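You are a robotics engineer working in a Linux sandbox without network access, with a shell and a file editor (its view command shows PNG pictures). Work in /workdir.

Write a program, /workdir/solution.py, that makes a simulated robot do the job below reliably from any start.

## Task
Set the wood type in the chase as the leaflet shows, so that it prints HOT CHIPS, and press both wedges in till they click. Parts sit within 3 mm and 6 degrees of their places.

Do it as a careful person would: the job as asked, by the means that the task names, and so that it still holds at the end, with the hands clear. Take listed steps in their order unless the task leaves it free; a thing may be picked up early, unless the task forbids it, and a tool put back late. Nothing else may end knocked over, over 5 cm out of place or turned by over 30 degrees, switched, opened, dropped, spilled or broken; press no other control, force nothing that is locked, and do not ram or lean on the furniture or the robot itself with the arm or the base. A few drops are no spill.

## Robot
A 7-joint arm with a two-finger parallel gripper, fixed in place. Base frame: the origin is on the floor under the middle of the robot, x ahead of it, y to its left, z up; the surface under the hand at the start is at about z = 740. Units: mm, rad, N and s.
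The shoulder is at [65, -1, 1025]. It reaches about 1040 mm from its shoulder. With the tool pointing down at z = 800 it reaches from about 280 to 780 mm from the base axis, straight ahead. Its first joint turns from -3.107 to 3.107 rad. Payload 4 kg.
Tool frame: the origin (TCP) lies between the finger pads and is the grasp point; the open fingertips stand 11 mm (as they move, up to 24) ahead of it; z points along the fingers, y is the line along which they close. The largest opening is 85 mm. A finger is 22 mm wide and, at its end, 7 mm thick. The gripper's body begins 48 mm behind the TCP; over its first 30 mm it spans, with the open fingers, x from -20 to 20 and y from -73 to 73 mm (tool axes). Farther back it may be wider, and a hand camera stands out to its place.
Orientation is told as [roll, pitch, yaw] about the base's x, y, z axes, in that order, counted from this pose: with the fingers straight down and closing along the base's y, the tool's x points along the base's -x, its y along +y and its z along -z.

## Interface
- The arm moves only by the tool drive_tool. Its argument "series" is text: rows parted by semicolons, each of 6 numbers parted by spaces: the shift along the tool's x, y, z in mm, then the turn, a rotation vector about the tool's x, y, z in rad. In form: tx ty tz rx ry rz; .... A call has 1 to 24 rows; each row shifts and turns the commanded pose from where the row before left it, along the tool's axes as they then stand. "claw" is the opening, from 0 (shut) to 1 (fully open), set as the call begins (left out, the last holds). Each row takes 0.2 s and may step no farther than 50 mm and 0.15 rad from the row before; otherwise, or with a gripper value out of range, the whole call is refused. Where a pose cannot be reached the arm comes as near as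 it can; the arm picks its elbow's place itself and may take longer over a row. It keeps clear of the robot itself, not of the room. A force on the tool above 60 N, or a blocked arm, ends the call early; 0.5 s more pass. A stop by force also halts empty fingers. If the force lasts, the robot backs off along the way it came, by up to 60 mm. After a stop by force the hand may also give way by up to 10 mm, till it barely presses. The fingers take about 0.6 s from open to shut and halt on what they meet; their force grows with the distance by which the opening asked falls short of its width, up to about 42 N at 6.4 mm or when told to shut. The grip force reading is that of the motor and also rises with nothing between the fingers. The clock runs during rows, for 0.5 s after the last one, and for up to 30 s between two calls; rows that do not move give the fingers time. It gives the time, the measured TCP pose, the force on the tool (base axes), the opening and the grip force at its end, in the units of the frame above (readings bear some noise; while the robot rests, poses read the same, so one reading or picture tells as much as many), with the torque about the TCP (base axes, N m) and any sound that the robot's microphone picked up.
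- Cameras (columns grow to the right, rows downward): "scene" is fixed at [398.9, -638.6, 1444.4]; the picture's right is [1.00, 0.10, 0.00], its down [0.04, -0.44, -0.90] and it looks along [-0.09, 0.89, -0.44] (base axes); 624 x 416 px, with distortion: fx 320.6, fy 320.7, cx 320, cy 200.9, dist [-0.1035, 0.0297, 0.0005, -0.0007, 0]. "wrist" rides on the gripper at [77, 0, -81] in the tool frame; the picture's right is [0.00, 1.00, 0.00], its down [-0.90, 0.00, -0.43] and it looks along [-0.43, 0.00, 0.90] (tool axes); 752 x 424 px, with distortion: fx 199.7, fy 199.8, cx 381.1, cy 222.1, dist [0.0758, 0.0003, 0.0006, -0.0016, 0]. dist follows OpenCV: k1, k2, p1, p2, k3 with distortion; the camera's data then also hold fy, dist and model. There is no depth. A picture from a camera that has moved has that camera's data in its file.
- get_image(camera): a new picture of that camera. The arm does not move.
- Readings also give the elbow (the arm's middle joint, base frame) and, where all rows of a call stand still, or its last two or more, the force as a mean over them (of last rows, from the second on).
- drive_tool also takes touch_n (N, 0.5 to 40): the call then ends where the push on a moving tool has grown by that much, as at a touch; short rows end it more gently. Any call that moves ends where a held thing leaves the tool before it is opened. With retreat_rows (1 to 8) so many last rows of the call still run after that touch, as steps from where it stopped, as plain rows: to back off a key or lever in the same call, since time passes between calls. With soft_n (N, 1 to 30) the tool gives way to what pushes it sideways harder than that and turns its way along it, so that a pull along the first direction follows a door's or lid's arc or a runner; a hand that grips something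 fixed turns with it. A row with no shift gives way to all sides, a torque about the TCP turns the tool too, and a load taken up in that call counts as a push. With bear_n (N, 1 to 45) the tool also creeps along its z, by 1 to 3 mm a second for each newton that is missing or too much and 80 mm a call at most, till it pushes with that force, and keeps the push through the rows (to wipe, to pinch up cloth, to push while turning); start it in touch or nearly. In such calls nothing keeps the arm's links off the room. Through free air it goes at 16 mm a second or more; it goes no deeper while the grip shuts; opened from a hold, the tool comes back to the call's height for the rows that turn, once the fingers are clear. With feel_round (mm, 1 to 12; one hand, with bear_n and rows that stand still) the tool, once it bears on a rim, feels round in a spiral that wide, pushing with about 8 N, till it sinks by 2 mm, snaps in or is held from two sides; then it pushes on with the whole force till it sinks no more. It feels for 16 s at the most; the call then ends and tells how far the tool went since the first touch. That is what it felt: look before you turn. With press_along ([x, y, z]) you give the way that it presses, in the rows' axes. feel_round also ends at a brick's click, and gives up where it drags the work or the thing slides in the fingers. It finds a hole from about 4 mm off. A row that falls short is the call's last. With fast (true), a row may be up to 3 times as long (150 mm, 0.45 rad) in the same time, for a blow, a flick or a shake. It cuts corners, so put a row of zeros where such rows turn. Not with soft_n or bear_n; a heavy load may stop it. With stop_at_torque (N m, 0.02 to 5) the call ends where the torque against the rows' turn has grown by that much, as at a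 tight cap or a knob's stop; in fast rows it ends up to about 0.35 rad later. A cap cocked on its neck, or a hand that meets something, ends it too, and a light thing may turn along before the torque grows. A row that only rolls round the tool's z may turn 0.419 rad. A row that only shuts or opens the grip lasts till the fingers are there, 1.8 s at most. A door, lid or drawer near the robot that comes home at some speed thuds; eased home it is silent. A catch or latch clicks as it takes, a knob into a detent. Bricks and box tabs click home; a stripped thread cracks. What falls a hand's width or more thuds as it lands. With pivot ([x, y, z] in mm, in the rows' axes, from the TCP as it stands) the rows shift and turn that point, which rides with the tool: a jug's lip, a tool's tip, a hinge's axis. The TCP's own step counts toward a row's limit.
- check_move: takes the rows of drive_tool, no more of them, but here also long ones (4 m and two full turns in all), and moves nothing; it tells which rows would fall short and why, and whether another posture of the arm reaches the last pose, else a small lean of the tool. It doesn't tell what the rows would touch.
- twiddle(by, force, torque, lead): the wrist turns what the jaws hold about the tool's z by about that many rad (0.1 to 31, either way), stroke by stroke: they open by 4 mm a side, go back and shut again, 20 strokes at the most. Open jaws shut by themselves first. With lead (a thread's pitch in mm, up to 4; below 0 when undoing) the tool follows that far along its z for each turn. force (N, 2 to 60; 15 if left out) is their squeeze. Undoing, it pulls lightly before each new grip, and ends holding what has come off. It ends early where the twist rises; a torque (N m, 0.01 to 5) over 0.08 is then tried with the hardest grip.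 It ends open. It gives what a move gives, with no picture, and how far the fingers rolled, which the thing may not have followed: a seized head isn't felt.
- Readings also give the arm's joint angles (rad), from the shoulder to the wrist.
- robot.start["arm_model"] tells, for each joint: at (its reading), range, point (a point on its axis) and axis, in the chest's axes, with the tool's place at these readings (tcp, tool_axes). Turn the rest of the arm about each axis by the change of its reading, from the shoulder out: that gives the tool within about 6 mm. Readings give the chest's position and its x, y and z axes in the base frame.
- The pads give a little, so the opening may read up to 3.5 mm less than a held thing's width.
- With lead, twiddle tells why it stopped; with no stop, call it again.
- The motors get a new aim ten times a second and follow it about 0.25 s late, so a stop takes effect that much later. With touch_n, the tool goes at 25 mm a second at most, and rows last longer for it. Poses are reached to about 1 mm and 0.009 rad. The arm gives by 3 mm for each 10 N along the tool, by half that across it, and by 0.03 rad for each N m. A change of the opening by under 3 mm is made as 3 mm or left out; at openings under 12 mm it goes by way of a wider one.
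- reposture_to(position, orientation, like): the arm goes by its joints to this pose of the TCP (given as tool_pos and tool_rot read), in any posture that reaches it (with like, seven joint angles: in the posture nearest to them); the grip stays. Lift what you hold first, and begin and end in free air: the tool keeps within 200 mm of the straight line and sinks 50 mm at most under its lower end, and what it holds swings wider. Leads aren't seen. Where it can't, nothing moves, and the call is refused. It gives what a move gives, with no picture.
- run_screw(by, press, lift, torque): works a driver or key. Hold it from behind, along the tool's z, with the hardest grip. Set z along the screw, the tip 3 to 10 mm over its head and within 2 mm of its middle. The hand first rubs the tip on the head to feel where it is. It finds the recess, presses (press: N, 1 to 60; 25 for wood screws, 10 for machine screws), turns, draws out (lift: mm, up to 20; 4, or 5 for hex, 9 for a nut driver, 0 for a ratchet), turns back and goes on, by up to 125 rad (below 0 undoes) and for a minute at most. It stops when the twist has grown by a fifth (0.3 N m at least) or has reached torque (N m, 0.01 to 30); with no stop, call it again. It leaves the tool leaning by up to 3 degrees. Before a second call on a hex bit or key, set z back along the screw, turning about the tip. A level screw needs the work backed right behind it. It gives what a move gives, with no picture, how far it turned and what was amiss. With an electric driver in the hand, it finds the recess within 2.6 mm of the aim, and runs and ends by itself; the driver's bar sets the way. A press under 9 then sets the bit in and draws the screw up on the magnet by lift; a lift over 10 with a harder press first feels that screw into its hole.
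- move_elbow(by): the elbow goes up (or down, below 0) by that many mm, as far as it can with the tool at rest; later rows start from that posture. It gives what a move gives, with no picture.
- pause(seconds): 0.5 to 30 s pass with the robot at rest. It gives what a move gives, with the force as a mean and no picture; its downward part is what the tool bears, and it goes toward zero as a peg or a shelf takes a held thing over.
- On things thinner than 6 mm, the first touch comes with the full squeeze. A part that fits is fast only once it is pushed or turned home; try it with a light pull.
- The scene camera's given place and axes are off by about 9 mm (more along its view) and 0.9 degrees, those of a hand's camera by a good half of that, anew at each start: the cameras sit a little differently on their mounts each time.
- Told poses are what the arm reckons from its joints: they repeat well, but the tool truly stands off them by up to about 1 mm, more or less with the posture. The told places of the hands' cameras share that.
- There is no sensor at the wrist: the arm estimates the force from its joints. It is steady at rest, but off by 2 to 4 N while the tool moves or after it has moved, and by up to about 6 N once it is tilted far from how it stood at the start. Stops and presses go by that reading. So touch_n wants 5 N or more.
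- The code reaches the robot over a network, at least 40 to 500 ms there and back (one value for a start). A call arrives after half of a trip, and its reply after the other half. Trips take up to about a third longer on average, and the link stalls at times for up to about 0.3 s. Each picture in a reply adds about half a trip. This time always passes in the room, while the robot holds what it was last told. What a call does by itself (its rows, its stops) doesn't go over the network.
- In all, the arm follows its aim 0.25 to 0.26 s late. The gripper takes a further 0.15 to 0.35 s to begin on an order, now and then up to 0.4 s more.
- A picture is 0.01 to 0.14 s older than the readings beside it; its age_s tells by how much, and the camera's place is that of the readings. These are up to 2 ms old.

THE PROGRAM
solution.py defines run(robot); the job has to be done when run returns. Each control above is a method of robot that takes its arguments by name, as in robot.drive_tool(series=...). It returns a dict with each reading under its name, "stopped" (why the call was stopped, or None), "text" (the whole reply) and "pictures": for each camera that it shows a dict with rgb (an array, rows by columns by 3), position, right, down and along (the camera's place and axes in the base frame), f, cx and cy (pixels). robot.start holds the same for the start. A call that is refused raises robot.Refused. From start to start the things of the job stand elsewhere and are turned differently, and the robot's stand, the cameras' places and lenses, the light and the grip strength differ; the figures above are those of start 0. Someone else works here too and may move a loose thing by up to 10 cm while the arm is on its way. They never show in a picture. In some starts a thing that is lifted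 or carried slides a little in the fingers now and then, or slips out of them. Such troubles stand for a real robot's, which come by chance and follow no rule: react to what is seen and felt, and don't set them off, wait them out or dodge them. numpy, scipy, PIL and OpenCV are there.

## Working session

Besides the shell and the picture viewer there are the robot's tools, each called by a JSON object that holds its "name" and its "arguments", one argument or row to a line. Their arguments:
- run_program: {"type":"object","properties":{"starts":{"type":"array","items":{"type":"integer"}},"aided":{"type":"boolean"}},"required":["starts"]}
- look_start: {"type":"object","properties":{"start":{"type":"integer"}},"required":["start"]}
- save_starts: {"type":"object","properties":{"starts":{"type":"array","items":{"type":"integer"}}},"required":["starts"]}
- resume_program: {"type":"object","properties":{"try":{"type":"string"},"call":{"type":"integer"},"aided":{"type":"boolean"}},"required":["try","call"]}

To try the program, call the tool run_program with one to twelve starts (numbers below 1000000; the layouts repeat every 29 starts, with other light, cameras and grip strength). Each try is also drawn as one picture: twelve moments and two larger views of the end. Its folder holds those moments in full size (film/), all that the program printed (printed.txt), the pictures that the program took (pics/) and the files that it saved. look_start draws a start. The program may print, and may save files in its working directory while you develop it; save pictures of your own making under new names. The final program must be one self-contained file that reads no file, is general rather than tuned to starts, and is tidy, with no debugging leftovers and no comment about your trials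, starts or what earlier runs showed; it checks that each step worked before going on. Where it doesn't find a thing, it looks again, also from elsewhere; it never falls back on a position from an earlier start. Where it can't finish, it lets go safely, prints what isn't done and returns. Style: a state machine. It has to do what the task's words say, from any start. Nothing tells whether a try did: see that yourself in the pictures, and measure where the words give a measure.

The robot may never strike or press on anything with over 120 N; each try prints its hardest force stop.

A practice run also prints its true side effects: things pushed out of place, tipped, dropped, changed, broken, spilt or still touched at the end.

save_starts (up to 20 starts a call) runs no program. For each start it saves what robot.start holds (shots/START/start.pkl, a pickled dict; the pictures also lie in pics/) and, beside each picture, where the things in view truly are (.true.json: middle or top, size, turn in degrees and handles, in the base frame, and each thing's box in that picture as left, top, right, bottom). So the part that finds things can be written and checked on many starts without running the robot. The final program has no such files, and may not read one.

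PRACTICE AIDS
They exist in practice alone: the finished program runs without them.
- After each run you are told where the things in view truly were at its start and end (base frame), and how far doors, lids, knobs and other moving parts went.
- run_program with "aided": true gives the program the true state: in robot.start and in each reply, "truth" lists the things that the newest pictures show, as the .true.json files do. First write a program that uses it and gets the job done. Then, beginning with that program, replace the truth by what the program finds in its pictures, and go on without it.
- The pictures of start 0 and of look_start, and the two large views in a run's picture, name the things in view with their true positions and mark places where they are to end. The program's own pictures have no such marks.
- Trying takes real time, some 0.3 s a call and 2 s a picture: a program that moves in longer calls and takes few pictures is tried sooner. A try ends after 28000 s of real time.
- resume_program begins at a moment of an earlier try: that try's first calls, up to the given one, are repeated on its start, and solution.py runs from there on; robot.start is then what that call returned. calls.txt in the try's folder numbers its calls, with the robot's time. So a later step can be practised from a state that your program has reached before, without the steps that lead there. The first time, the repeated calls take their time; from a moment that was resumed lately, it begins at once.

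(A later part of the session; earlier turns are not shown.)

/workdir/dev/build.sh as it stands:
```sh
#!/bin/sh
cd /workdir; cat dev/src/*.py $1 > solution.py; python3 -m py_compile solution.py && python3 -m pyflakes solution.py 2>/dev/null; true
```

```bash
cd /workdir; dev/build.sh; cp -r dev/src dev/src_v7; awk 'length>120' solution.py | wc -l; grep -c -i -E "truth|open\(|hook" solution.py; tail -3 solution.py; md5sum solution.py; diff dev/solution_final_candidate.py solution.py
```

```text
0
0

def run(robot):
    Typesetter(robot).run()
05cc06e5e9df8274f98967460bec34a3  solution.py
784a785,791
> def fit_views(views, part, freedoms):
>     """Fits a part to several views at once. Its score is its mean agreement with them."""
>     kind, patches = part.kind, [close_patch(view, part) for view in views]
>     pose = best_lookalike(patches, kind, part.pose, freedoms)
>     return Part(kind, pose, np.mean([patch.agreement(kind, pose, margin=-1) for patch in patches]))
> 
> 
863c870
<     """The part of a kind that lies anyhow near a place. Its score is its mean agreement with the views."""
---
>     """The part of a kind that lies anyhow near a place."""
874,876c881
<     patches = [close_patch(view, best) for view in views]
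<     pose = best_lookalike(patches, kind, best.pose, ANY_WAY)
<     return Part(kind, pose, np.mean([patch.agreement(kind, pose, margin=-1) for patch in patches]))
---
>     return fit_views(views, best, ANY_WAY)
1047d1051
<         kind = grasp.part.kind
1050c1054,1063
<         pitch = pitches[np.abs(pitches - grasp.pitch + PI / 2 * (grasp.purpose == "tip")).argmin()]
---
>         for pitch in sorted(pitches, key=lambda pitch: abs(pitch - grasp.pitch + PI / 2 * (grasp.purpose == "tip"))):
>             room, tool = self.best_place(grasp, pitch)
>             if room >= 0:
>                 return tool
>         raise Trouble(f"there is no room to set the {grasp.part.kind.name} down")
> 
>     def best_place(self, grasp, pitch):
>         """The most room that the hand finds on the table at a pitch, and its pose there."""
>         kind = grasp.part.kind
>         fingers = finger_points(round(grasp.opening), round(grasp.width))
1061,1062c1074,1076
<                 shift = spot - part.middle * [1, 1, 0] - UP * part.corners[:, 2].min()
<                 tool, part = tool.shifted(shift), Part(kind, part.pose.shifted(shift), 1.0)
---
>                 lowest = min(part.corners[:, 2].min(), tool.out(fingers)[:, 2].min() - 1.1)
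>                 shift = spot - part.middle * [1, 1, 0] - UP * lowest
>                 tool, part = tool.shifted(shift), Part(kind, part.pose.shifted(shift), 1.0).laid_on(self.table)
1071,1074c1085,1086
<                     return best[1]
<         if best[0] < 0:
<             raise Trouble(f"there is no room to set the {kind.name} down")
<         return best[1]
---
>                     return best
>         return best
1208a1221,1228
>     def best_reading(self, views, kind, place):
>         """The part that the views show near a place: in any pose, or plainly on the table if that fits better."""
>         readings = [find_anywhere(views, kind, [*self.placed.values(), *self.loose.values()], place, self.table)]
>         plain = sort_out([part for view in views for part in self.observe(view, place, 115)])
>         if kind in plain:
>             readings.append(fit_views(views, plain[kind], ON_LEVEL))
>         return max(readings, key=lambda part: part.score)
> 
1472c1492
<         part = find_anywhere(views, kind, [*self.placed.values(), *self.loose.values()], place, self.table)
---
>         part = self.best_reading(views, kind, place)
```

{"name": "run_program", "arguments": {
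  "starts": [7020,7022,7023,7025,7027,7029,7030,7031,7033,7036,7039,7045],
  "aided": false
}}

```text
start 7020: the program ran to its end; ended at 608 s after 337 calls; force stops 0; side effects: none; picture: runs/027_start7020/film.png
truly, at the start (base frame, mm): chip picture block middle [402.0, 252.0, 752.0], turned -16.0 degrees; small letter t block middle [578.0, 111.0, 752.0], turned -29.0 degrees; small letter o block middle [427.0, 537.0, 752.0], turned 45.0 degrees; small letter h block middle [347.0, 560.0, 752.0], turned -39.0 degrees; large letter s block middle [620.0, 192.0, 752.0], turned -4.0 degrees; large letter p block middle [122.0, 446.0, 752.0], turned -144.0 degrees; large letter i block middle [593.0, 373.0, 752.0], turned -45.0 degrees; large letter h block middle [133.0, 553.0, 752.0], turned 75.0 degrees; large letter c block middle [516.0, 205.0, 752.0], turned 109.0 degrees; short wedge middle [361.0, 329.0, 748.0], turned 53.0 degrees; long wedge middle [286.0, 309.0, 748.0], turned 163.0 degrees; tube lid middle [19.0, 571.0, 748.0], turned -45.0 degrees; tube lid middle [81.0, 633.0, 748.0], turned -45.0 degrees; fake chip stack middle [-38.0, 627.0, 758.0], turned -45.0 degrees; tube lid middle [143.0, 695.0, 748.0], turned -45.0 degrees; fake chip stack middle [25.0, 689.0, 758.0], turned -45.0 degrees
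truly, at the end (base frame, mm): chip picture block middle [420.0, 473.0, 760.0], turned -45.0 degrees; small letter t block middle [453.0, 439.0, 760.0], turned -44.0 degrees; small letter o block middle [471.0, 421.0, 760.0], turned -44.0 degrees; small letter h block middle [490.0, 402.0, 760.0], turned -44.0 degrees; large letter s block middle [368.0, 451.0, 760.0], turned -45.0 degrees; large letter p block middle [390.0, 429.0, 760.0], turned -44.0 degrees; large letter i block middle [407.0, 412.0, 760.0], turned -44.0 degrees; large letter h block middle [426.0, 392.0, 760.0], turned 135.0 degrees; large letter c block middle [451.0, 367.0, 760.0], turned -45.0 degrees; short wedge middle [506.0, 387.0, 765.0], turned -45.0 degrees; long wedge middle [469.0, 350.0, 765.0], turned -45.0 degrees; title type leaflet middle [581.0, 648.0, 873.0], turned -55.0 degrees; proof card middle [779.0, 362.0, 741.0], turned -52.0 degrees; tube lid middle [81.0, 633.0, 748.0], turned -45.0 degrees; tube lid middle [143.0, 695.0, 748.0], turned -45.0 degrees
The type is set and both wedges have clicked.

start 7022: the program ran to its end; ended at 860 s after 450 calls; force stops 0; side effects: none; picture: runs/027_start7022/film.png
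truly, at the start (base frame, mm): chip picture block middle [138.0, 533.0, 752.0], turned -154.0 degrees; small letter t block middle [249.0, 442.0, 752.0], turned 1.0 degrees; small letter o block middle [204.0, 703.0, 752.0], turned -8.0 degrees; small letter h block middle [50.0, 680.0, 752.0], turned -92.0 degrees; large letter s block middle [284.0, 350.0, 752.0], turned -32.0 degrees; large letter p block middle [75.0, 611.0, 752.0], turned 65.0 degrees; large letter i block middle [449.0, 246.0, 752.0], turned -57.0 degrees; large letter h block middle [197.0, 487.0, 752.0], turned 29.0 degrees; large letter c block middle [406.0, 326.0, 752.0], turned -93.0 degrees; short wedge middle [55.0, 537.0, 748.0], turned 115.0 degrees; long wedge middle [527.0, 418.0, 748.0], turned -118.0 degrees; tube lid middle [-87.0, 677.0, 748.0], turned -45.0 degrees; tube lid middle [-25.0, 739.0, 748.0], turned -45.0 degrees
truly, at the end (base frame, mm): chip picture block middle [313.0, 579.0, 760.0], turned -45.0 degrees; small letter t block middle [346.0, 546.0, 760.0], turned -45.0 degrees; small letter o block middle [365.0, 528.0, 760.0], turned -45.0 degrees; small letter h block middle [384.0, 509.0, 760.0], turned -45.0 degrees; large letter s block middle [262.0, 556.0, 760.0], turned -45.0 degrees; large letter p block middle [283.0, 535.0, 760.0], turned -45.0 degrees; large letter i block middle [301.0, 517.0, 760.0], turned -45.0 degrees; large letter h block middle [320.0, 498.0, 760.0], turned -45.0 degrees; large letter c block middle [345.0, 474.0, 760.0], turned -45.0 degrees; short wedge middle [400.0, 493.0, 765.0], turned 135.0 degrees; long wedge middle [363.0, 456.0, 765.0], turned -45.0 degrees; title type leaflet middle [455.0, 757.0, 873.0],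 turned -36.0 degrees; proof card middle [673.0, 468.0, 741.0], turned -52.0 degrees; tube lid middle [-25.0, 739.0, 748.0], turned -45.0 degrees; tube lid middle [37.0, 801.0, 748.0], turned -45.0 degrees
INSERT: the arm was stopped on its way (stopped in row 9: the held thing left the tool; the commanded pose is now the measured one)
The type is set and both wedges have clicked.

start 7023: the program ran to its end; ended at 640 s after 377 calls; force stops 0; side effects: none; picture: runs/027_start7023/film.png
truly, at the start (base frame, mm): chip picture block middle [243.0, 448.0, 752.0], turned -73.0 degrees; small letter t block middle [307.0, 692.0, 752.0], turned -29.0 degrees; small letter o block middle [102.0, 627.0, 752.0], turned -170.0 degrees; small letter h block middle [113.0, 537.0, 752.0], turned -70.0 degrees; large letter s block middle [555.0, 407.0, 752.0], turned -98.0 degrees; large letter p block middle [235.0, 600.0, 752.0], turned -22.0 degrees; large letter i block middle [617.0, 346.0, 752.0], turned 128.0 degrees; large letter h block middle [372.0, 296.0, 752.0], turned -114.0 degrees; large letter c block middle [501.0, 288.0, 752.0], turned -25.0 degrees; short wedge middle [180.0, 370.0, 748.0], turned -117.0 degrees; long wedge middle [374.0, 193.0, 748.0], turned -119.0 degrees; title type leaflet middle [510.0, 720.0, 873.0], turned -51.0 degrees
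truly, at the end (base frame, mm): chip picture block middle [348.0, 543.0, 760.0], turned -45.0 degrees; small letter t block middle [382.0, 510.0, 760.0], turned -45.0 degrees; small letter o block middle [399.0, 493.0, 760.0], turned 135.0 degrees; small letter h block middle [419.0, 474.0, 760.0], turned -45.0 degrees; large letter s block middle [298.0, 521.0, 760.0], turned -45.0 degrees; large letter p block middle [320.0, 500.0, 760.0], turned -45.0 degrees; large letter i block middle [337.0, 482.0, 760.0], turned 135.0 degrees; large letter h block middle [357.0, 462.0, 760.0], turned -45.0 degrees; large letter c block middle [381.0, 438.0, 760.0], turned -45.0 degrees; short wedge middle [435.0, 457.0, 765.0], turned -45.0 degrees; long wedge middle [398.0, 420.0, 765.0], turned -45.0 degrees; title type leaflet middle [510.0, 720.0, 873.0], turned -51.0 degrees; proof card middle [709.0, 433.0, 741.0], turned -52.0 degrees; tube lid middle [11.0, 704.0, 748.0], turned -45.0 degrees; tube lid middle [73.0, 766.0, 748.0], turned -45.0 degrees
The type is set and both wedges have clicked.

start 7025: the program ran to its end; ended at 823 s after 427 calls; force stops 0; side effects: none; picture: runs/027_start7025/film.png
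truly, at the start (base frame, mm): chip picture block middle [232.0, 470.0, 752.0], turned -82.0 degrees; small letter t block middle [520.0, 212.0, 752.0], turned 25.0 degrees; small letter o block middle [381.0, 611.0, 752.0], turned -17.0 degrees; small letter h block middle [144.0, 561.0, 752.0], turned 180.0 degrees; large letter s block middle [335.0, 329.0, 752.0], turned -109.0 degrees; large letter p block middle [120.0, 447.0, 752.0], turned 78.0 degrees; large letter i block middle [569.0, 447.0, 752.0], turned -122.0 degrees; large letter h block middle [615.0, 368.0, 752.0], turned -116.0 degrees; large letter c block middle [495.0, 54.0, 752.0], turned -79.0 degrees; short wedge middle [255.0, 584.0, 748.0], turned 11.0 degrees; long wedge middle [288.0, 398.0, 748.0], turned 104.0 degrees
truly, at the end (base frame, mm): chip picture block middle [419.0, 473.0, 760.0], turned -45.0 degrees; small letter t block middle [453.0, 439.0, 760.0], turned -45.0 degrees; small letter o block middle [470.0, 422.0, 760.0], turned -45.0 degrees; small letter h block middle [491.0, 402.0, 760.0], turned 135.0 degrees; large letter s block middle [368.0, 450.0, 760.0], turned -45.0 degrees; large letter p block middle [390.0, 429.0, 760.0], turned -46.0 degrees; large letter i block middle [407.0, 412.0, 760.0], turned -45.0 degrees; large letter h block middle [427.0, 392.0, 760.0], turned -45.0 degrees; large letter c block middle [452.0, 367.0, 760.0], turned -45.0 degrees; short wedge middle [506.0, 386.0, 765.0], turned -45.0 degrees; long wedge middle [469.0, 350.0, 765.0], turned -45.0 degrees; title type leaflet middle [571.0, 662.0, 873.0], turned -47.0 degrees; proof card middle [779.0, 362.0, 741.0], turned -52.0 degrees; tube lid middle [81.0, 633.0, 748.0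], turned -45.0 degrees; tube lid middle [144.0, 695.0, 748.0], turned -45.0 degrees
INSERT: the arm was stopped on its way (stopped in row 1: the held thing left the tool; the commanded pose is now the measured one)
SET_DOWN: the arm was stopped on its way (stopped in row 4: the held thing left the tool; the commanded pose is now the measured one)
SET_DOWN: the arm was stopped on its way (stopped in row 6: the held thing left the tool; the commanded pose is now the measured one)
The type is set and both wedges have clicked.

start 7027: the program ran to its end; ended at 1039 s after 530 calls; force stops 0; side effects: none; picture: runs/027_start7027/film.png
truly, at the start (base frame, mm): chip picture block middle [105.0, 422.0, 752.0], turned -133.0 degrees; small letter t block middle [581.0, 234.0, 752.0], turned 4.0 degrees; small letter o block middle [372.0, 562.0, 752.0], turned 79.0 degrees; small letter h block middle [297.0, 242.0, 752.0], turned -78.0 degrees; large letter s block middle [453.0, 98.0, 752.0], turned -111.0 degrees; large letter p block middle [169.0, 342.0, 752.0], turned 119.0 degrees; large letter i block middle [542.0, 131.0, 752.0], turned -154.0 degrees; large letter h block middle [492.0, 435.0, 752.0], turned -59.0 degrees; large letter c block middle [472.0, 201.0, 752.0], turned 113.0 degrees; short wedge middle [271.0, 355.0, 748.0], turned -33.0 degrees; long wedge middle [551.0, 362.0, 748.0], turned -147.0 degrees
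truly, at the end (base frame, mm): chip picture block middle [384.0, 438.0, 760.0], turned -45.0 degrees; small letter t block middle [417.0, 405.0, 760.0], turned -46.0 degrees; small letter o block middle [435.0, 386.0, 760.0], turned 135.0 degrees; small letter h block middle [455.0, 367.0, 760.0], turned 135.0 degrees; large letter s block middle [333.0, 415.0, 760.0], turned -45.0 degrees; large letter p block middle [354.0, 394.0, 760.0], turned -45.0 degrees; large letter i block middle [372.0, 376.0, 760.0], turned 135.0 degrees; large letter h block middle [391.0, 356.0, 760.0], turned -45.0 degrees; large letter c block middle [416.0, 332.0, 760.0], turned -45.0 degrees; short wedge middle [470.0, 351.0, 765.0], turned -45.0 degrees; long wedge middle [434.0, 314.0, 765.0], turned 135.0 degrees; title type leaflet middle [578.0, 589.0, 873.0], turned -51.0 degrees; proof card middle [744.0, 327.0, 741.0], turned -52.0 degrees; tube lid middle [46.0, 598.0, 748.0], turned -45.0 degrees; tube lid middle [108.0, 660.0, 748.0], turned -45.0 degrees
INSERT: the arm was stopped on its way (stopped in row 7: the held thing left the tool; the commanded pose is now the measured one)
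INSERT: the arm was stopped on its way (stopped in row 5: the held thing left the tool; the commanded pose is now the measured one)
SET_DOWN: the arm was stopped on its way (stopped in row 14: the held thing left the tool; the commanded pose is now the measured one)
The type is set and both wedges have clicked.

start 7029: the program ran to its end; ended at 579 s after 359 calls; force stops 0; side effects: none; picture: runs/027_start7029/film.png
truly, at the start (base frame, mm): chip picture block middle [447.0, 264.0, 752.0], turned -137.0 degrees; small letter t block middle [350.0, 283.0, 752.0], turned -124.0 degrees; small letter o block middle [297.0, 411.0, 752.0], turned 61.0 degrees; small letter h block middle [279.0, 636.0, 752.0], turned -163.0 degrees; large letter s block middle [552.0, 324.0, 752.0], turned 63.0 degrees; large letter p block middle [198.0, 382.0, 752.0], turned -33.0 degrees; large letter i block middle [285.0, 333.0, 752.0], turned 75.0 degrees; large letter h block middle [179.0, 499.0, 752.0], turned 56.0 degrees; large letter c block middle [609.0, 357.0, 752.0], turned -53.0 degrees; short wedge middle [161.0, 749.0, 748.0], turned -91.0 degrees; long wedge middle [560.0, 427.0, 748.0], turned -147.0 degrees
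truly, at the end (base frame, mm): chip picture block middle [348.0, 543.0, 760.0], turned -45.0 degrees; small letter t block middle [382.0, 511.0, 760.0], turned -45.0 degrees; small letter o block middle [400.0, 492.0, 760.0], turned 135.0 degrees; small letter h block middle [419.0, 473.0, 760.0], turned 135.0 degrees; large letter s block middle [298.0, 521.0, 760.0], turned 135.0 degrees; large letter p block middle [319.0, 500.0, 760.0], turned -45.0 degrees; large letter i block middle [337.0, 481.0, 760.0], turned 135.0 degrees; large letter h block middle [356.0, 462.0, 760.0], turned 135.0 degrees; large letter c block middle [381.0, 438.0, 760.0], turned -45.0 degrees; short wedge middle [435.0, 457.0, 765.0], turned -45.0 degrees; long wedge middle [398.0, 420.0, 765.0], turned -45.0 degrees; title type leaflet middle [477.0, 725.0, 873.0], turned -48.0 degrees; proof card middle [709.0, 433.0, 741.0], turned -52.0 degrees; tube lid middle [11.0, 704.0, 748.0], turned -45.0 degrees; tube lid middle [73.0, 766.0, 748.0], turned -45.0 degrees
The type is set and both wedges have clicked.

start 7030: the program ran to its end; ended at 687 s after 403 calls; force stops 0; side effects: none; picture: runs/027_start7030/film.png
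truly, at the start (base frame, mm): chip picture block middle [271.0, 413.0, 752.0], turned 79.0 degrees; small letter t block middle [422.0, 379.0, 752.0], turned 21.0 degrees; small letter o block middle [245.0, 613.0, 752.0], turned -176.0 degrees; small letter h block middle [461.0, 284.0, 752.0], turned -174.0 degrees; large letter s block middle [346.0, 344.0, 752.0], turned -141.0 degrees; large letter p block middle [373.0, 631.0, 752.0], turned 129.0 degrees; large letter i block middle [709.0, 362.0, 752.0], turned 154.0 degrees; large letter h block middle [383.0, 807.0, 752.0], turned 116.0 degrees; large letter c block middle [622.0, 344.0, 752.0], turned -121.0 degrees; short wedge middle [510.0, 538.0, 748.0], turned 105.0 degrees; long wedge middle [140.0, 536.0, 748.0], turned -84.0 degrees; proof card middle [779.0, 433.0, 741.0], turned -52.0 degrees
truly, at the end (base frame, mm): chip picture block middle [420.0, 544.0, 760.0], turned -45.0 degrees; small letter t block middle [453.0, 510.0, 760.0], turned -45.0 degrees; small letter o block middle [471.0, 492.0, 760.0], turned 135.0 degrees; small letter h block middle [490.0, 473.0, 760.0], turned 135.0 degrees; large letter s block middle [368.0, 521.0, 760.0], turned 135.0 degrees; large letter p block middle [390.0, 500.0, 760.0], turned -45.0 degrees; large letter i block middle [407.0, 482.0, 760.0], turned -45.0 degrees; large letter h block middle [426.0, 463.0, 760.0], turned 135.0 degrees; large letter c block middle [451.0, 438.0, 760.0], turned -45.0 degrees; short wedge middle [506.0, 457.0, 765.0], turned -45.0 degrees; long wedge middle [469.0, 420.0, 765.0], turned -45.0 degrees; title type leaflet middle [606.0, 655.0, 873.0], turned -47.0 degrees; proof card middle [779.0, 433.0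, 741.0], turned -52.0 degrees; tube lid middle [81.0, 704.0, 748.0], turned -45.0 degrees; tube lid middle [144.0, 766.0, 748.0], turned -45.0 degrees
The type is set and both wedges have clicked.

start 7031: the program ran to its end; ended at 1085 s after 514 calls; force stops 0; side effects: none; picture: runs/027_start7031/film.png
truly, at the start (base frame, mm): chip picture block middle [264.0, 542.0, 752.0], turned -178.0 degrees; small letter t block middle [577.0, 569.0, 752.0], turned 69.0 degrees; small letter o block middle [467.0, 649.0, 752.0], turned 76.0 degrees; small letter h block middle [413.0, 403.0, 752.0], turned -80.0 degrees; large letter s block middle [683.0, 289.0, 752.0], turned 31.0 degrees; large letter p block middle [330.0, 480.0, 752.0], turned -84.0 degrees; large letter i block middle [523.0, 312.0, 752.0], turned -7.0 degrees; large letter h block middle [318.0, 666.0, 752.0], turned 49.0 degrees; large letter c block middle [653.0, 386.0, 752.0], turned -13.0 degrees; short wedge middle [388.0, 588.0, 748.0], turned -77.0 degrees; long wedge middle [575.0, 171.0, 748.0], turned 91.0 degrees; tube lid middle [90.0, 641.0, 748.0], turned -45.0 degrees
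truly, at the end (base frame, mm): chip picture block middle [490.0, 544.0, 760.0], turned -45.0 degrees; small letter t block middle [524.0, 510.0, 760.0], turned -45.0 degrees; small letter o block middle [541.0, 492.0, 760.0], turned 135.0 degrees; small letter h block middle [561.0, 473.0, 760.0], turned -45.0 degrees; large letter s block middle [439.0, 522.0, 760.0], turned -45.0 degrees; large letter p block middle [460.0, 500.0, 760.0], turned -45.0 degrees; large letter i block middle [478.0, 483.0, 760.0], turned -45.0 degrees; large letter h block middle [497.0, 463.0, 760.0], turned 135.0 degrees; large letter c block middle [522.0, 439.0, 760.0], turned -45.0 degrees; short wedge middle [577.0, 457.0, 765.0], turned 135.0 degrees; long wedge middle [540.0, 421.0, 765.0], turned -45.0 degrees; title type leaflet middle [636.0, 728.0, 873.0], turned -41.0 degrees; proof card middle [850.0, 433.0, 741.0], turned -52.0 degrees; tube lid middle [152.0, 704.0, 748.0], turned -45.0 degrees; tube lid middle [214.0, 766.0, 748.0], turned -45.0 degrees
INSERT: the arm was stopped on its way (stopped in row 3: the held thing left the tool; the commanded pose is now the measured one)
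SET_DOWN: the arm was stopped on its way (stopped in row 20: the held thing left the tool; the commanded pose is now the measured one)
INSERT: the large P does not go down into the channel
The type is set and both wedges have clicked.

start 7033: the program ran to its end; ended at 942 s after 502 calls; force stops 0; side effects: none; picture: runs/027_start7033/film.png
truly, at the start (base frame, mm): chip picture block middle [165.0, 419.0, 752.0], turned -132.0 degrees; small letter t block middle [602.0, 342.0, 752.0], turned -141.0 degrees; small letter o block middle [301.0, 706.0, 752.0], turned -46.0 degrees; small letter h block middle [245.0, 436.0, 752.0], turned 144.0 degrees; large letter s block middle [683.0, 300.0, 752.0], turned -167.0 degrees; large letter p block middle [302.0, 324.0, 752.0], turned 33.0 degrees; large letter i block middle [480.0, 236.0, 752.0], turned 51.0 degrees; large letter h block middle [351.0, 658.0, 752.0], turned 25.0 degrees; large letter c block middle [506.0, 326.0, 752.0], turned -58.0 degrees; short wedge middle [392.0, 318.0, 748.0], turned 44.0 degrees; long wedge middle [394.0, 220.0, 748.0], turned 31.0 degrees; tube lid middle [-16.0, 606.0, 748.0], turned -45.0 degrees; tube lid middle [46.0, 668.0, 748.0], turned -45.0 degrees
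truly, at the end (base frame, mm): chip picture block middle [384.0, 509.0, 760.0], turned -45.0 degrees; small letter t block middle [418.0, 475.0, 760.0], turned -45.0 degrees; small letter o block middle [436.0, 457.0, 760.0], turned 135.0 degrees; small letter h block middle [455.0, 438.0, 760.0], turned 135.0 degrees; large letter s block middle [333.0, 486.0, 760.0], turned 135.0 degrees; large letter p block middle [354.0, 464.0, 760.0], turned -45.0 degrees; large letter i block middle [372.0, 446.0, 760.0], turned 135.0 degrees; large letter h block middle [392.0, 428.0, 760.0], turned 135.0 degrees; large letter c block middle [417.0, 403.0, 760.0], turned -45.0 degrees; short wedge middle [471.0, 422.0, 765.0], turned -45.0 degrees; long wedge middle [434.0, 385.0, 765.0], turned -45.0 degrees; title type leaflet middle [558.0, 681.0, 873.0], turned -43.0 degrees; proof card middle [744.0, 397.0, 741.0], turned -52.0 degrees; tube lid middle [46.0, 668.0, 748.0], turned -45.0 degrees; tube lid middle [108.0, 730.0, 748.0], turned -45.0 degrees
INSERT: the arm was stopped on its way (stopped in row 3: the held thing left the tool; the commanded pose is now the measured one)
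INSERT: the large S met something on its way into the channel
INSERT: the arm was stopped on its way (stopped in row 12: the held thing left the tool; the commanded pose is now the measured one)
The type is set and both wedges have clicked.

start 7036: the program ran to its end; ended at 734 s after 374 calls; force stops 0; side effects: none; picture: runs/027_start7036/film.png
truly, at the start (base frame, mm): chip picture block middle [453.0, 211.0, 752.0], turned -94.0 degrees; small letter t block middle [350.0, 325.0, 752.0], turned 149.0 degrees; small letter o block middle [408.0, 541.0, 752.0], turned -31.0 degrees; small letter h block middle [596.0, 267.0, 752.0], turned -59.0 degrees; large letter s block middle [675.0, 365.0, 752.0], turned 86.0 degrees; large letter p block middle [203.0, 450.0, 752.0], turned 20.0 degrees; large letter i block middle [695.0, 282.0, 752.0], turned 139.0 degrees; large letter h block middle [281.0, 377.0, 752.0], turned 169.0 degrees; large letter c block middle [772.0, 274.0, 752.0], turned -177.0 degrees; short wedge middle [319.0, 586.0, 748.0], turned 89.0 degrees; long wedge middle [624.0, 71.0, 748.0], turned -52.0 degrees
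truly, at the end (base frame, mm): chip picture block middle [490.0, 473.0, 760.0], turned -45.0 degrees; small letter t block middle [524.0, 439.0, 760.0], turned -45.0 degrees; small letter o block middle [542.0, 421.0, 760.0], turned -45.0 degrees; small letter h block middle [561.0, 402.0, 760.0], turned -45.0 degrees; large letter s block middle [440.0, 450.0, 760.0], turned -45.0 degrees; large letter p block middle [461.0, 429.0, 760.0], turned -45.0 degrees; large letter i block middle [479.0, 411.0, 760.0], turned 135.0 degrees; large letter h block middle [498.0, 392.0, 760.0], turned 135.0 degrees; large letter c block middle [523.0, 367.0, 760.0], turned -45.0 degrees; short wedge middle [577.0, 387.0, 765.0], turned -45.0 degrees; long wedge middle [540.0, 350.0, 765.0], turned -45.0 degrees; title type leaflet middle [630.0, 640.0, 873.0], turned -51.0 degrees; proof card middle [850.0, 362.0, 741.0], turned -52.0 degrees; tube lid middle [152.0, 633.0, 748.0], turned -45.0 degrees; tube lid middle [214.0, 695.0, 748.0], turned -45.0 degrees
The type is set and both wedges have clicked.

start 7039: the program ran to its end; ended at 612 s after 384 calls; force stops 0; side effects: none; picture: runs/027_start7039/film.png
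truly, at the start (base frame, mm): chip picture block middle [436.0, 618.0, 752.0], turned -12.0 degrees; small letter t block middle [337.0, 422.0, 752.0], turned -108.0 degrees; small letter o block middle [155.0, 551.0, 752.0], turned -32.0 degrees; small letter h block middle [345.0, 645.0, 752.0], turned -63.0 degrees; large letter s block middle [452.0, 288.0, 752.0], turned 151.0 degrees; large letter p block middle [281.0, 713.0, 752.0], turned -155.0 degrees; large letter i block middle [609.0, 380.0, 752.0], turned 154.0 degrees; large letter h block middle [264.0, 640.0, 752.0], turned -150.0 degrees; large letter c block middle [550.0, 229.0, 752.0], turned 79.0 degrees; short wedge middle [365.0, 347.0, 748.0], turned 134.0 degrees; long wedge middle [234.0, 552.0, 748.0], turned 44.0 degrees
truly, at the end (base frame, mm): chip picture block middle [455.0, 509.0, 760.0], turned -45.0 degrees; small letter t block middle [488.0, 475.0, 760.0], turned -45.0 degrees; small letter o block middle [506.0, 458.0, 760.0], turned -45.0 degrees; small letter h block middle [526.0, 438.0, 760.0], turned 135.0 degrees; large letter s block middle [404.0, 486.0, 760.0], turned 135.0 degrees; large letter p block middle [425.0, 465.0, 760.0], turned -45.0 degrees; large letter i block middle [443.0, 447.0, 760.0], turned 135.0 degrees; large letter h block middle [462.0, 428.0, 760.0], turned 135.0 degrees; large letter c block middle [487.0, 403.0, 760.0], turned -45.0 degrees; short wedge middle [541.0, 422.0, 765.0], turned -46.0 degrees; long wedge middle [504.0, 385.0, 765.0], turned -45.0 degrees; title type leaflet middle [648.0, 629.0, 873.0], turned -46.0 degrees; proof card middle [815.0, 398.0, 741.0], turned -52.0 degrees; tube lid middle [117.0, 668.0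, 748.0], turned -45.0 degrees; tube lid middle [179.0, 730.0, 748.0], turned -45.0 degrees
The type is set and both wedges have clicked.

start 7045: the program ran to its end; ended at 585 s after 371 calls; force stops 0; side effects: none; picture: runs/027_start7045/film.png
truly, at the start (base frame, mm): chip picture block middle [441.0, 199.0, 752.0], turned -66.0 degrees; small letter t block middle [550.0, 100.0, 752.0], turned 14.0 degrees; small letter o block middle [319.0, 676.0, 752.0], turned -2.0 degrees; small letter h block middle [420.0, 313.0, 752.0], turned -51.0 degrees; large letter s block middle [559.0, 258.0, 752.0], turned -33.0 degrees; large letter p block middle [390.0, 639.0, 752.0], turned 84.0 degrees; large letter i block middle [574.0, 199.0, 752.0], turned 139.0 degrees; large letter h block middle [301.0, 532.0, 752.0], turned 71.0 degrees; large letter c block middle [607.0, 330.0, 752.0], turned 157.0 degrees; short wedge middle [457.0, 614.0, 748.0], turned 39.0 degrees; long wedge middle [239.0, 454.0, 748.0], turned -50.0 degrees
truly, at the end (base frame, mm): chip picture block middle [455.0, 509.0, 760.0], turned -45.0 degrees; small letter t block middle [489.0, 475.0, 760.0], turned -45.0 degrees; small letter o block middle [506.0, 457.0, 760.0], turned 135.0 degrees; small letter h block middle [526.0, 438.0, 760.0], turned -45.0 degrees; large letter s block middle [404.0, 486.0, 760.0], turned -45.0 degrees; large letter p block middle [425.0, 465.0, 760.0], turned -45.0 degrees; large letter i block middle [442.0, 448.0, 760.0], turned 135.0 degrees; large letter h block middle [463.0, 427.0, 760.0], turned 135.0 degrees; large letter c block middle [487.0, 403.0, 760.0], turned -45.0 degrees; short wedge middle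 [541.0, 422.0, 765.0], turned -45.0 degrees; long wedge middle [504.0, 385.0, 765.0], turned -45.0 degrees; title type leaflet middle [598.0, 696.0, 873.0], turned -52.0 degrees; proof card middle [815.0, 398.0, 741.0], turned -52.0 degrees; tube lid middle [117.0, 668.0, 748.0], turned -45.0 degrees; tube lid middle [179.0, 730.0, 748.0], turned -45.0 degrees
The type is set and both wedges have clicked.
```

```bash
cd /workdir/dev; python3 - <<'E'
import glob,cv2,numpy as np
ims=[]
for d in sorted(glob.glob('../runs/027_*')):
    f=sorted(glob.glob(d+'/pics/*_wrist.png'),key=lambda f:int(f.split('/')[-1].split('_')[0]))[-1]
    im=cv2.resize(cv2.imread(f)[90:270,250:510],None,fx=1.5,fy=1.5,interpolation=cv2.INTER_CUBIC)
    cv2.putText(im,d[-4:],(4,18),0,.6,(0,255,0),2); ims.append(im)
cv2.imwrite('m1.png',np.vstack([np.hstack(ims[i:i+4]) for i in (0,4,8)]))
E
cd ..; cmp solution.py runs/027_start7045/solution.py && echo same; cat runs/027_*/printed.txt | grep -c "left the tool"; grep -l "left the tool" runs/027_*/printed.txt | wc -l
```

```text
same
11
5
```

View /workdir/dev/m1.png

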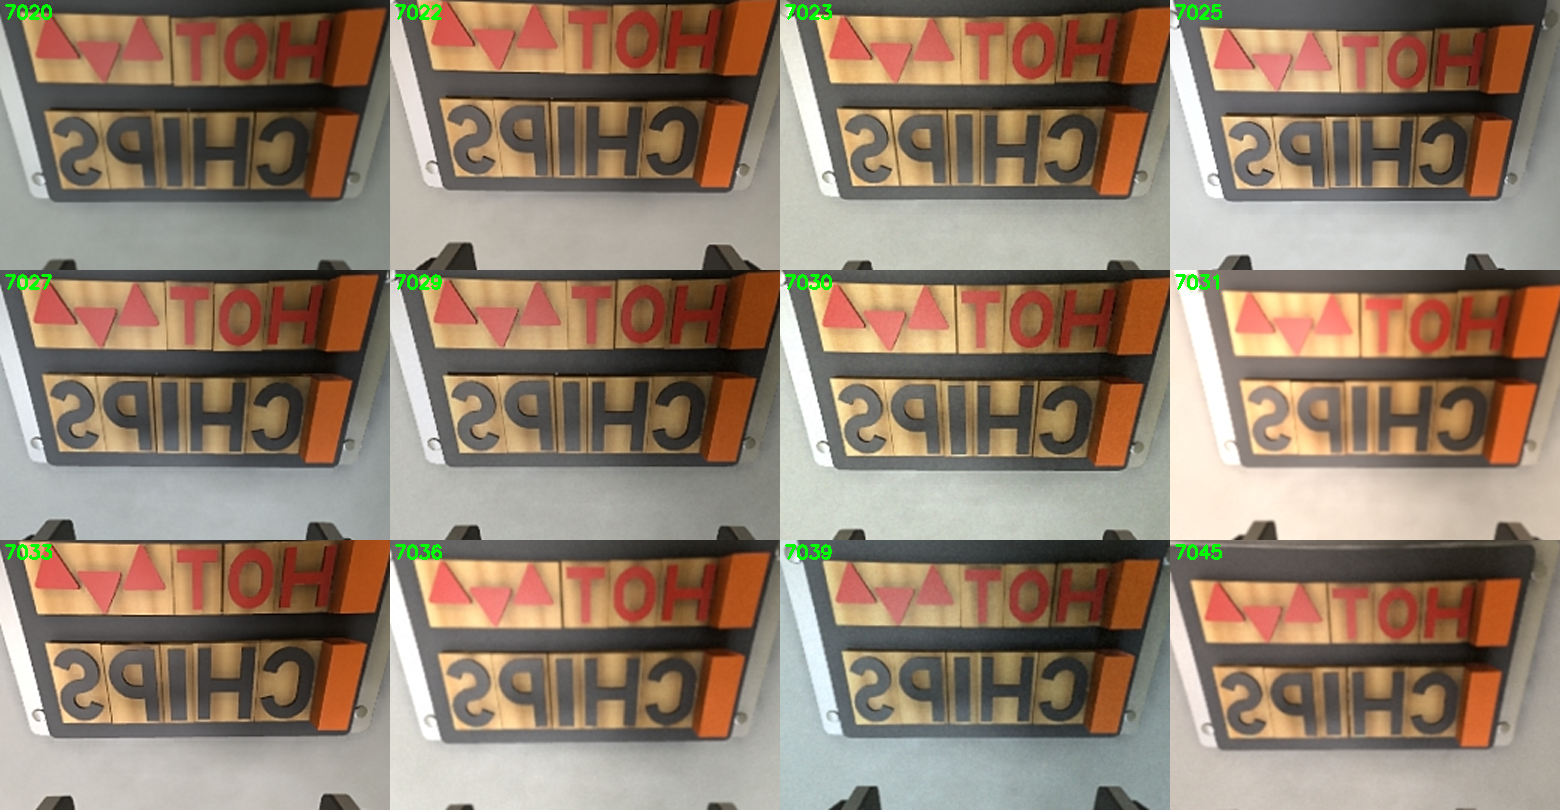

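View /workdir/runs/027_start7031/film.png

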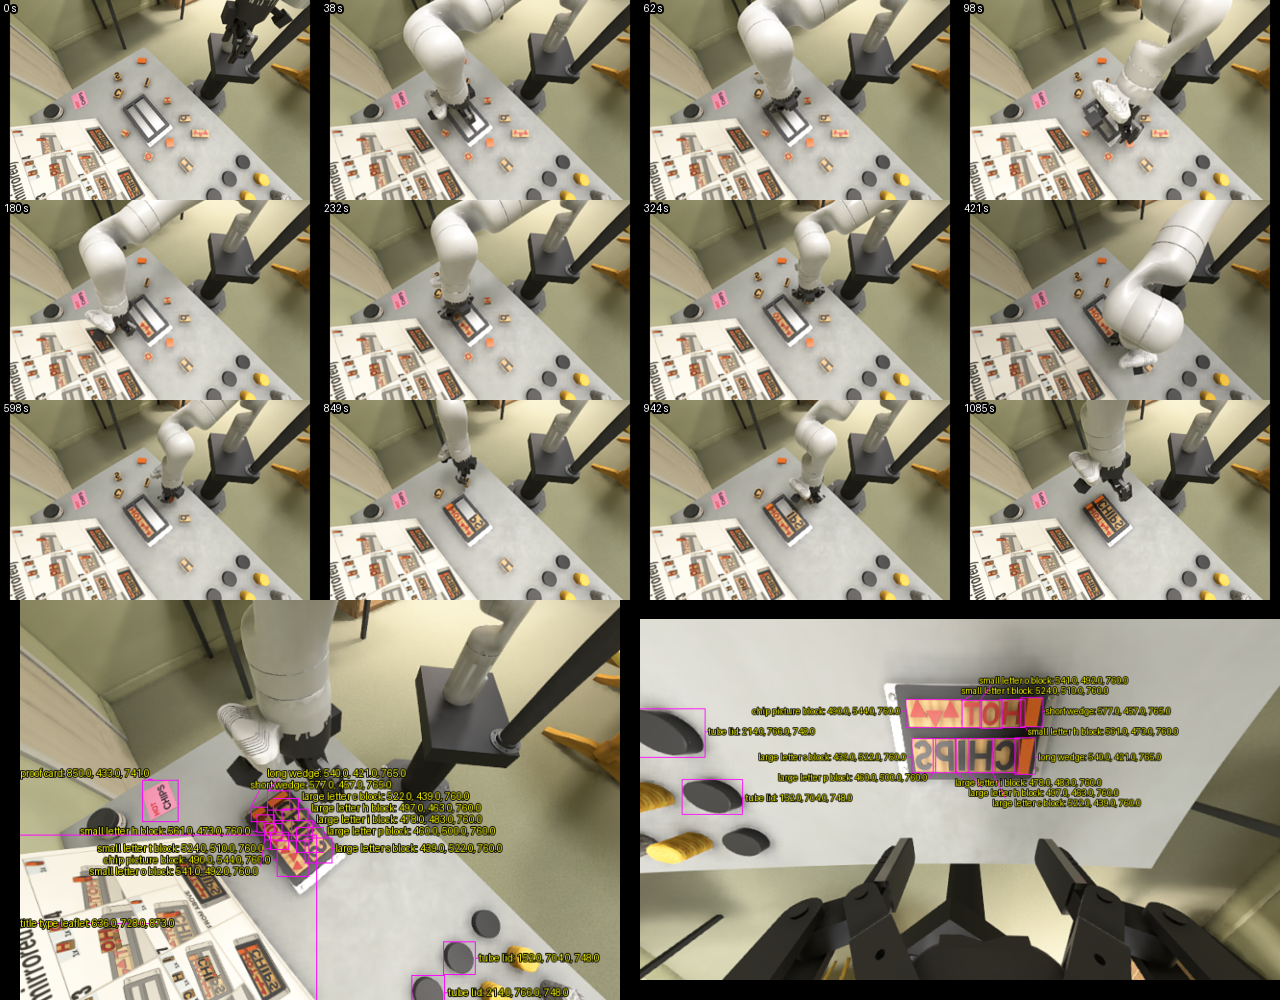

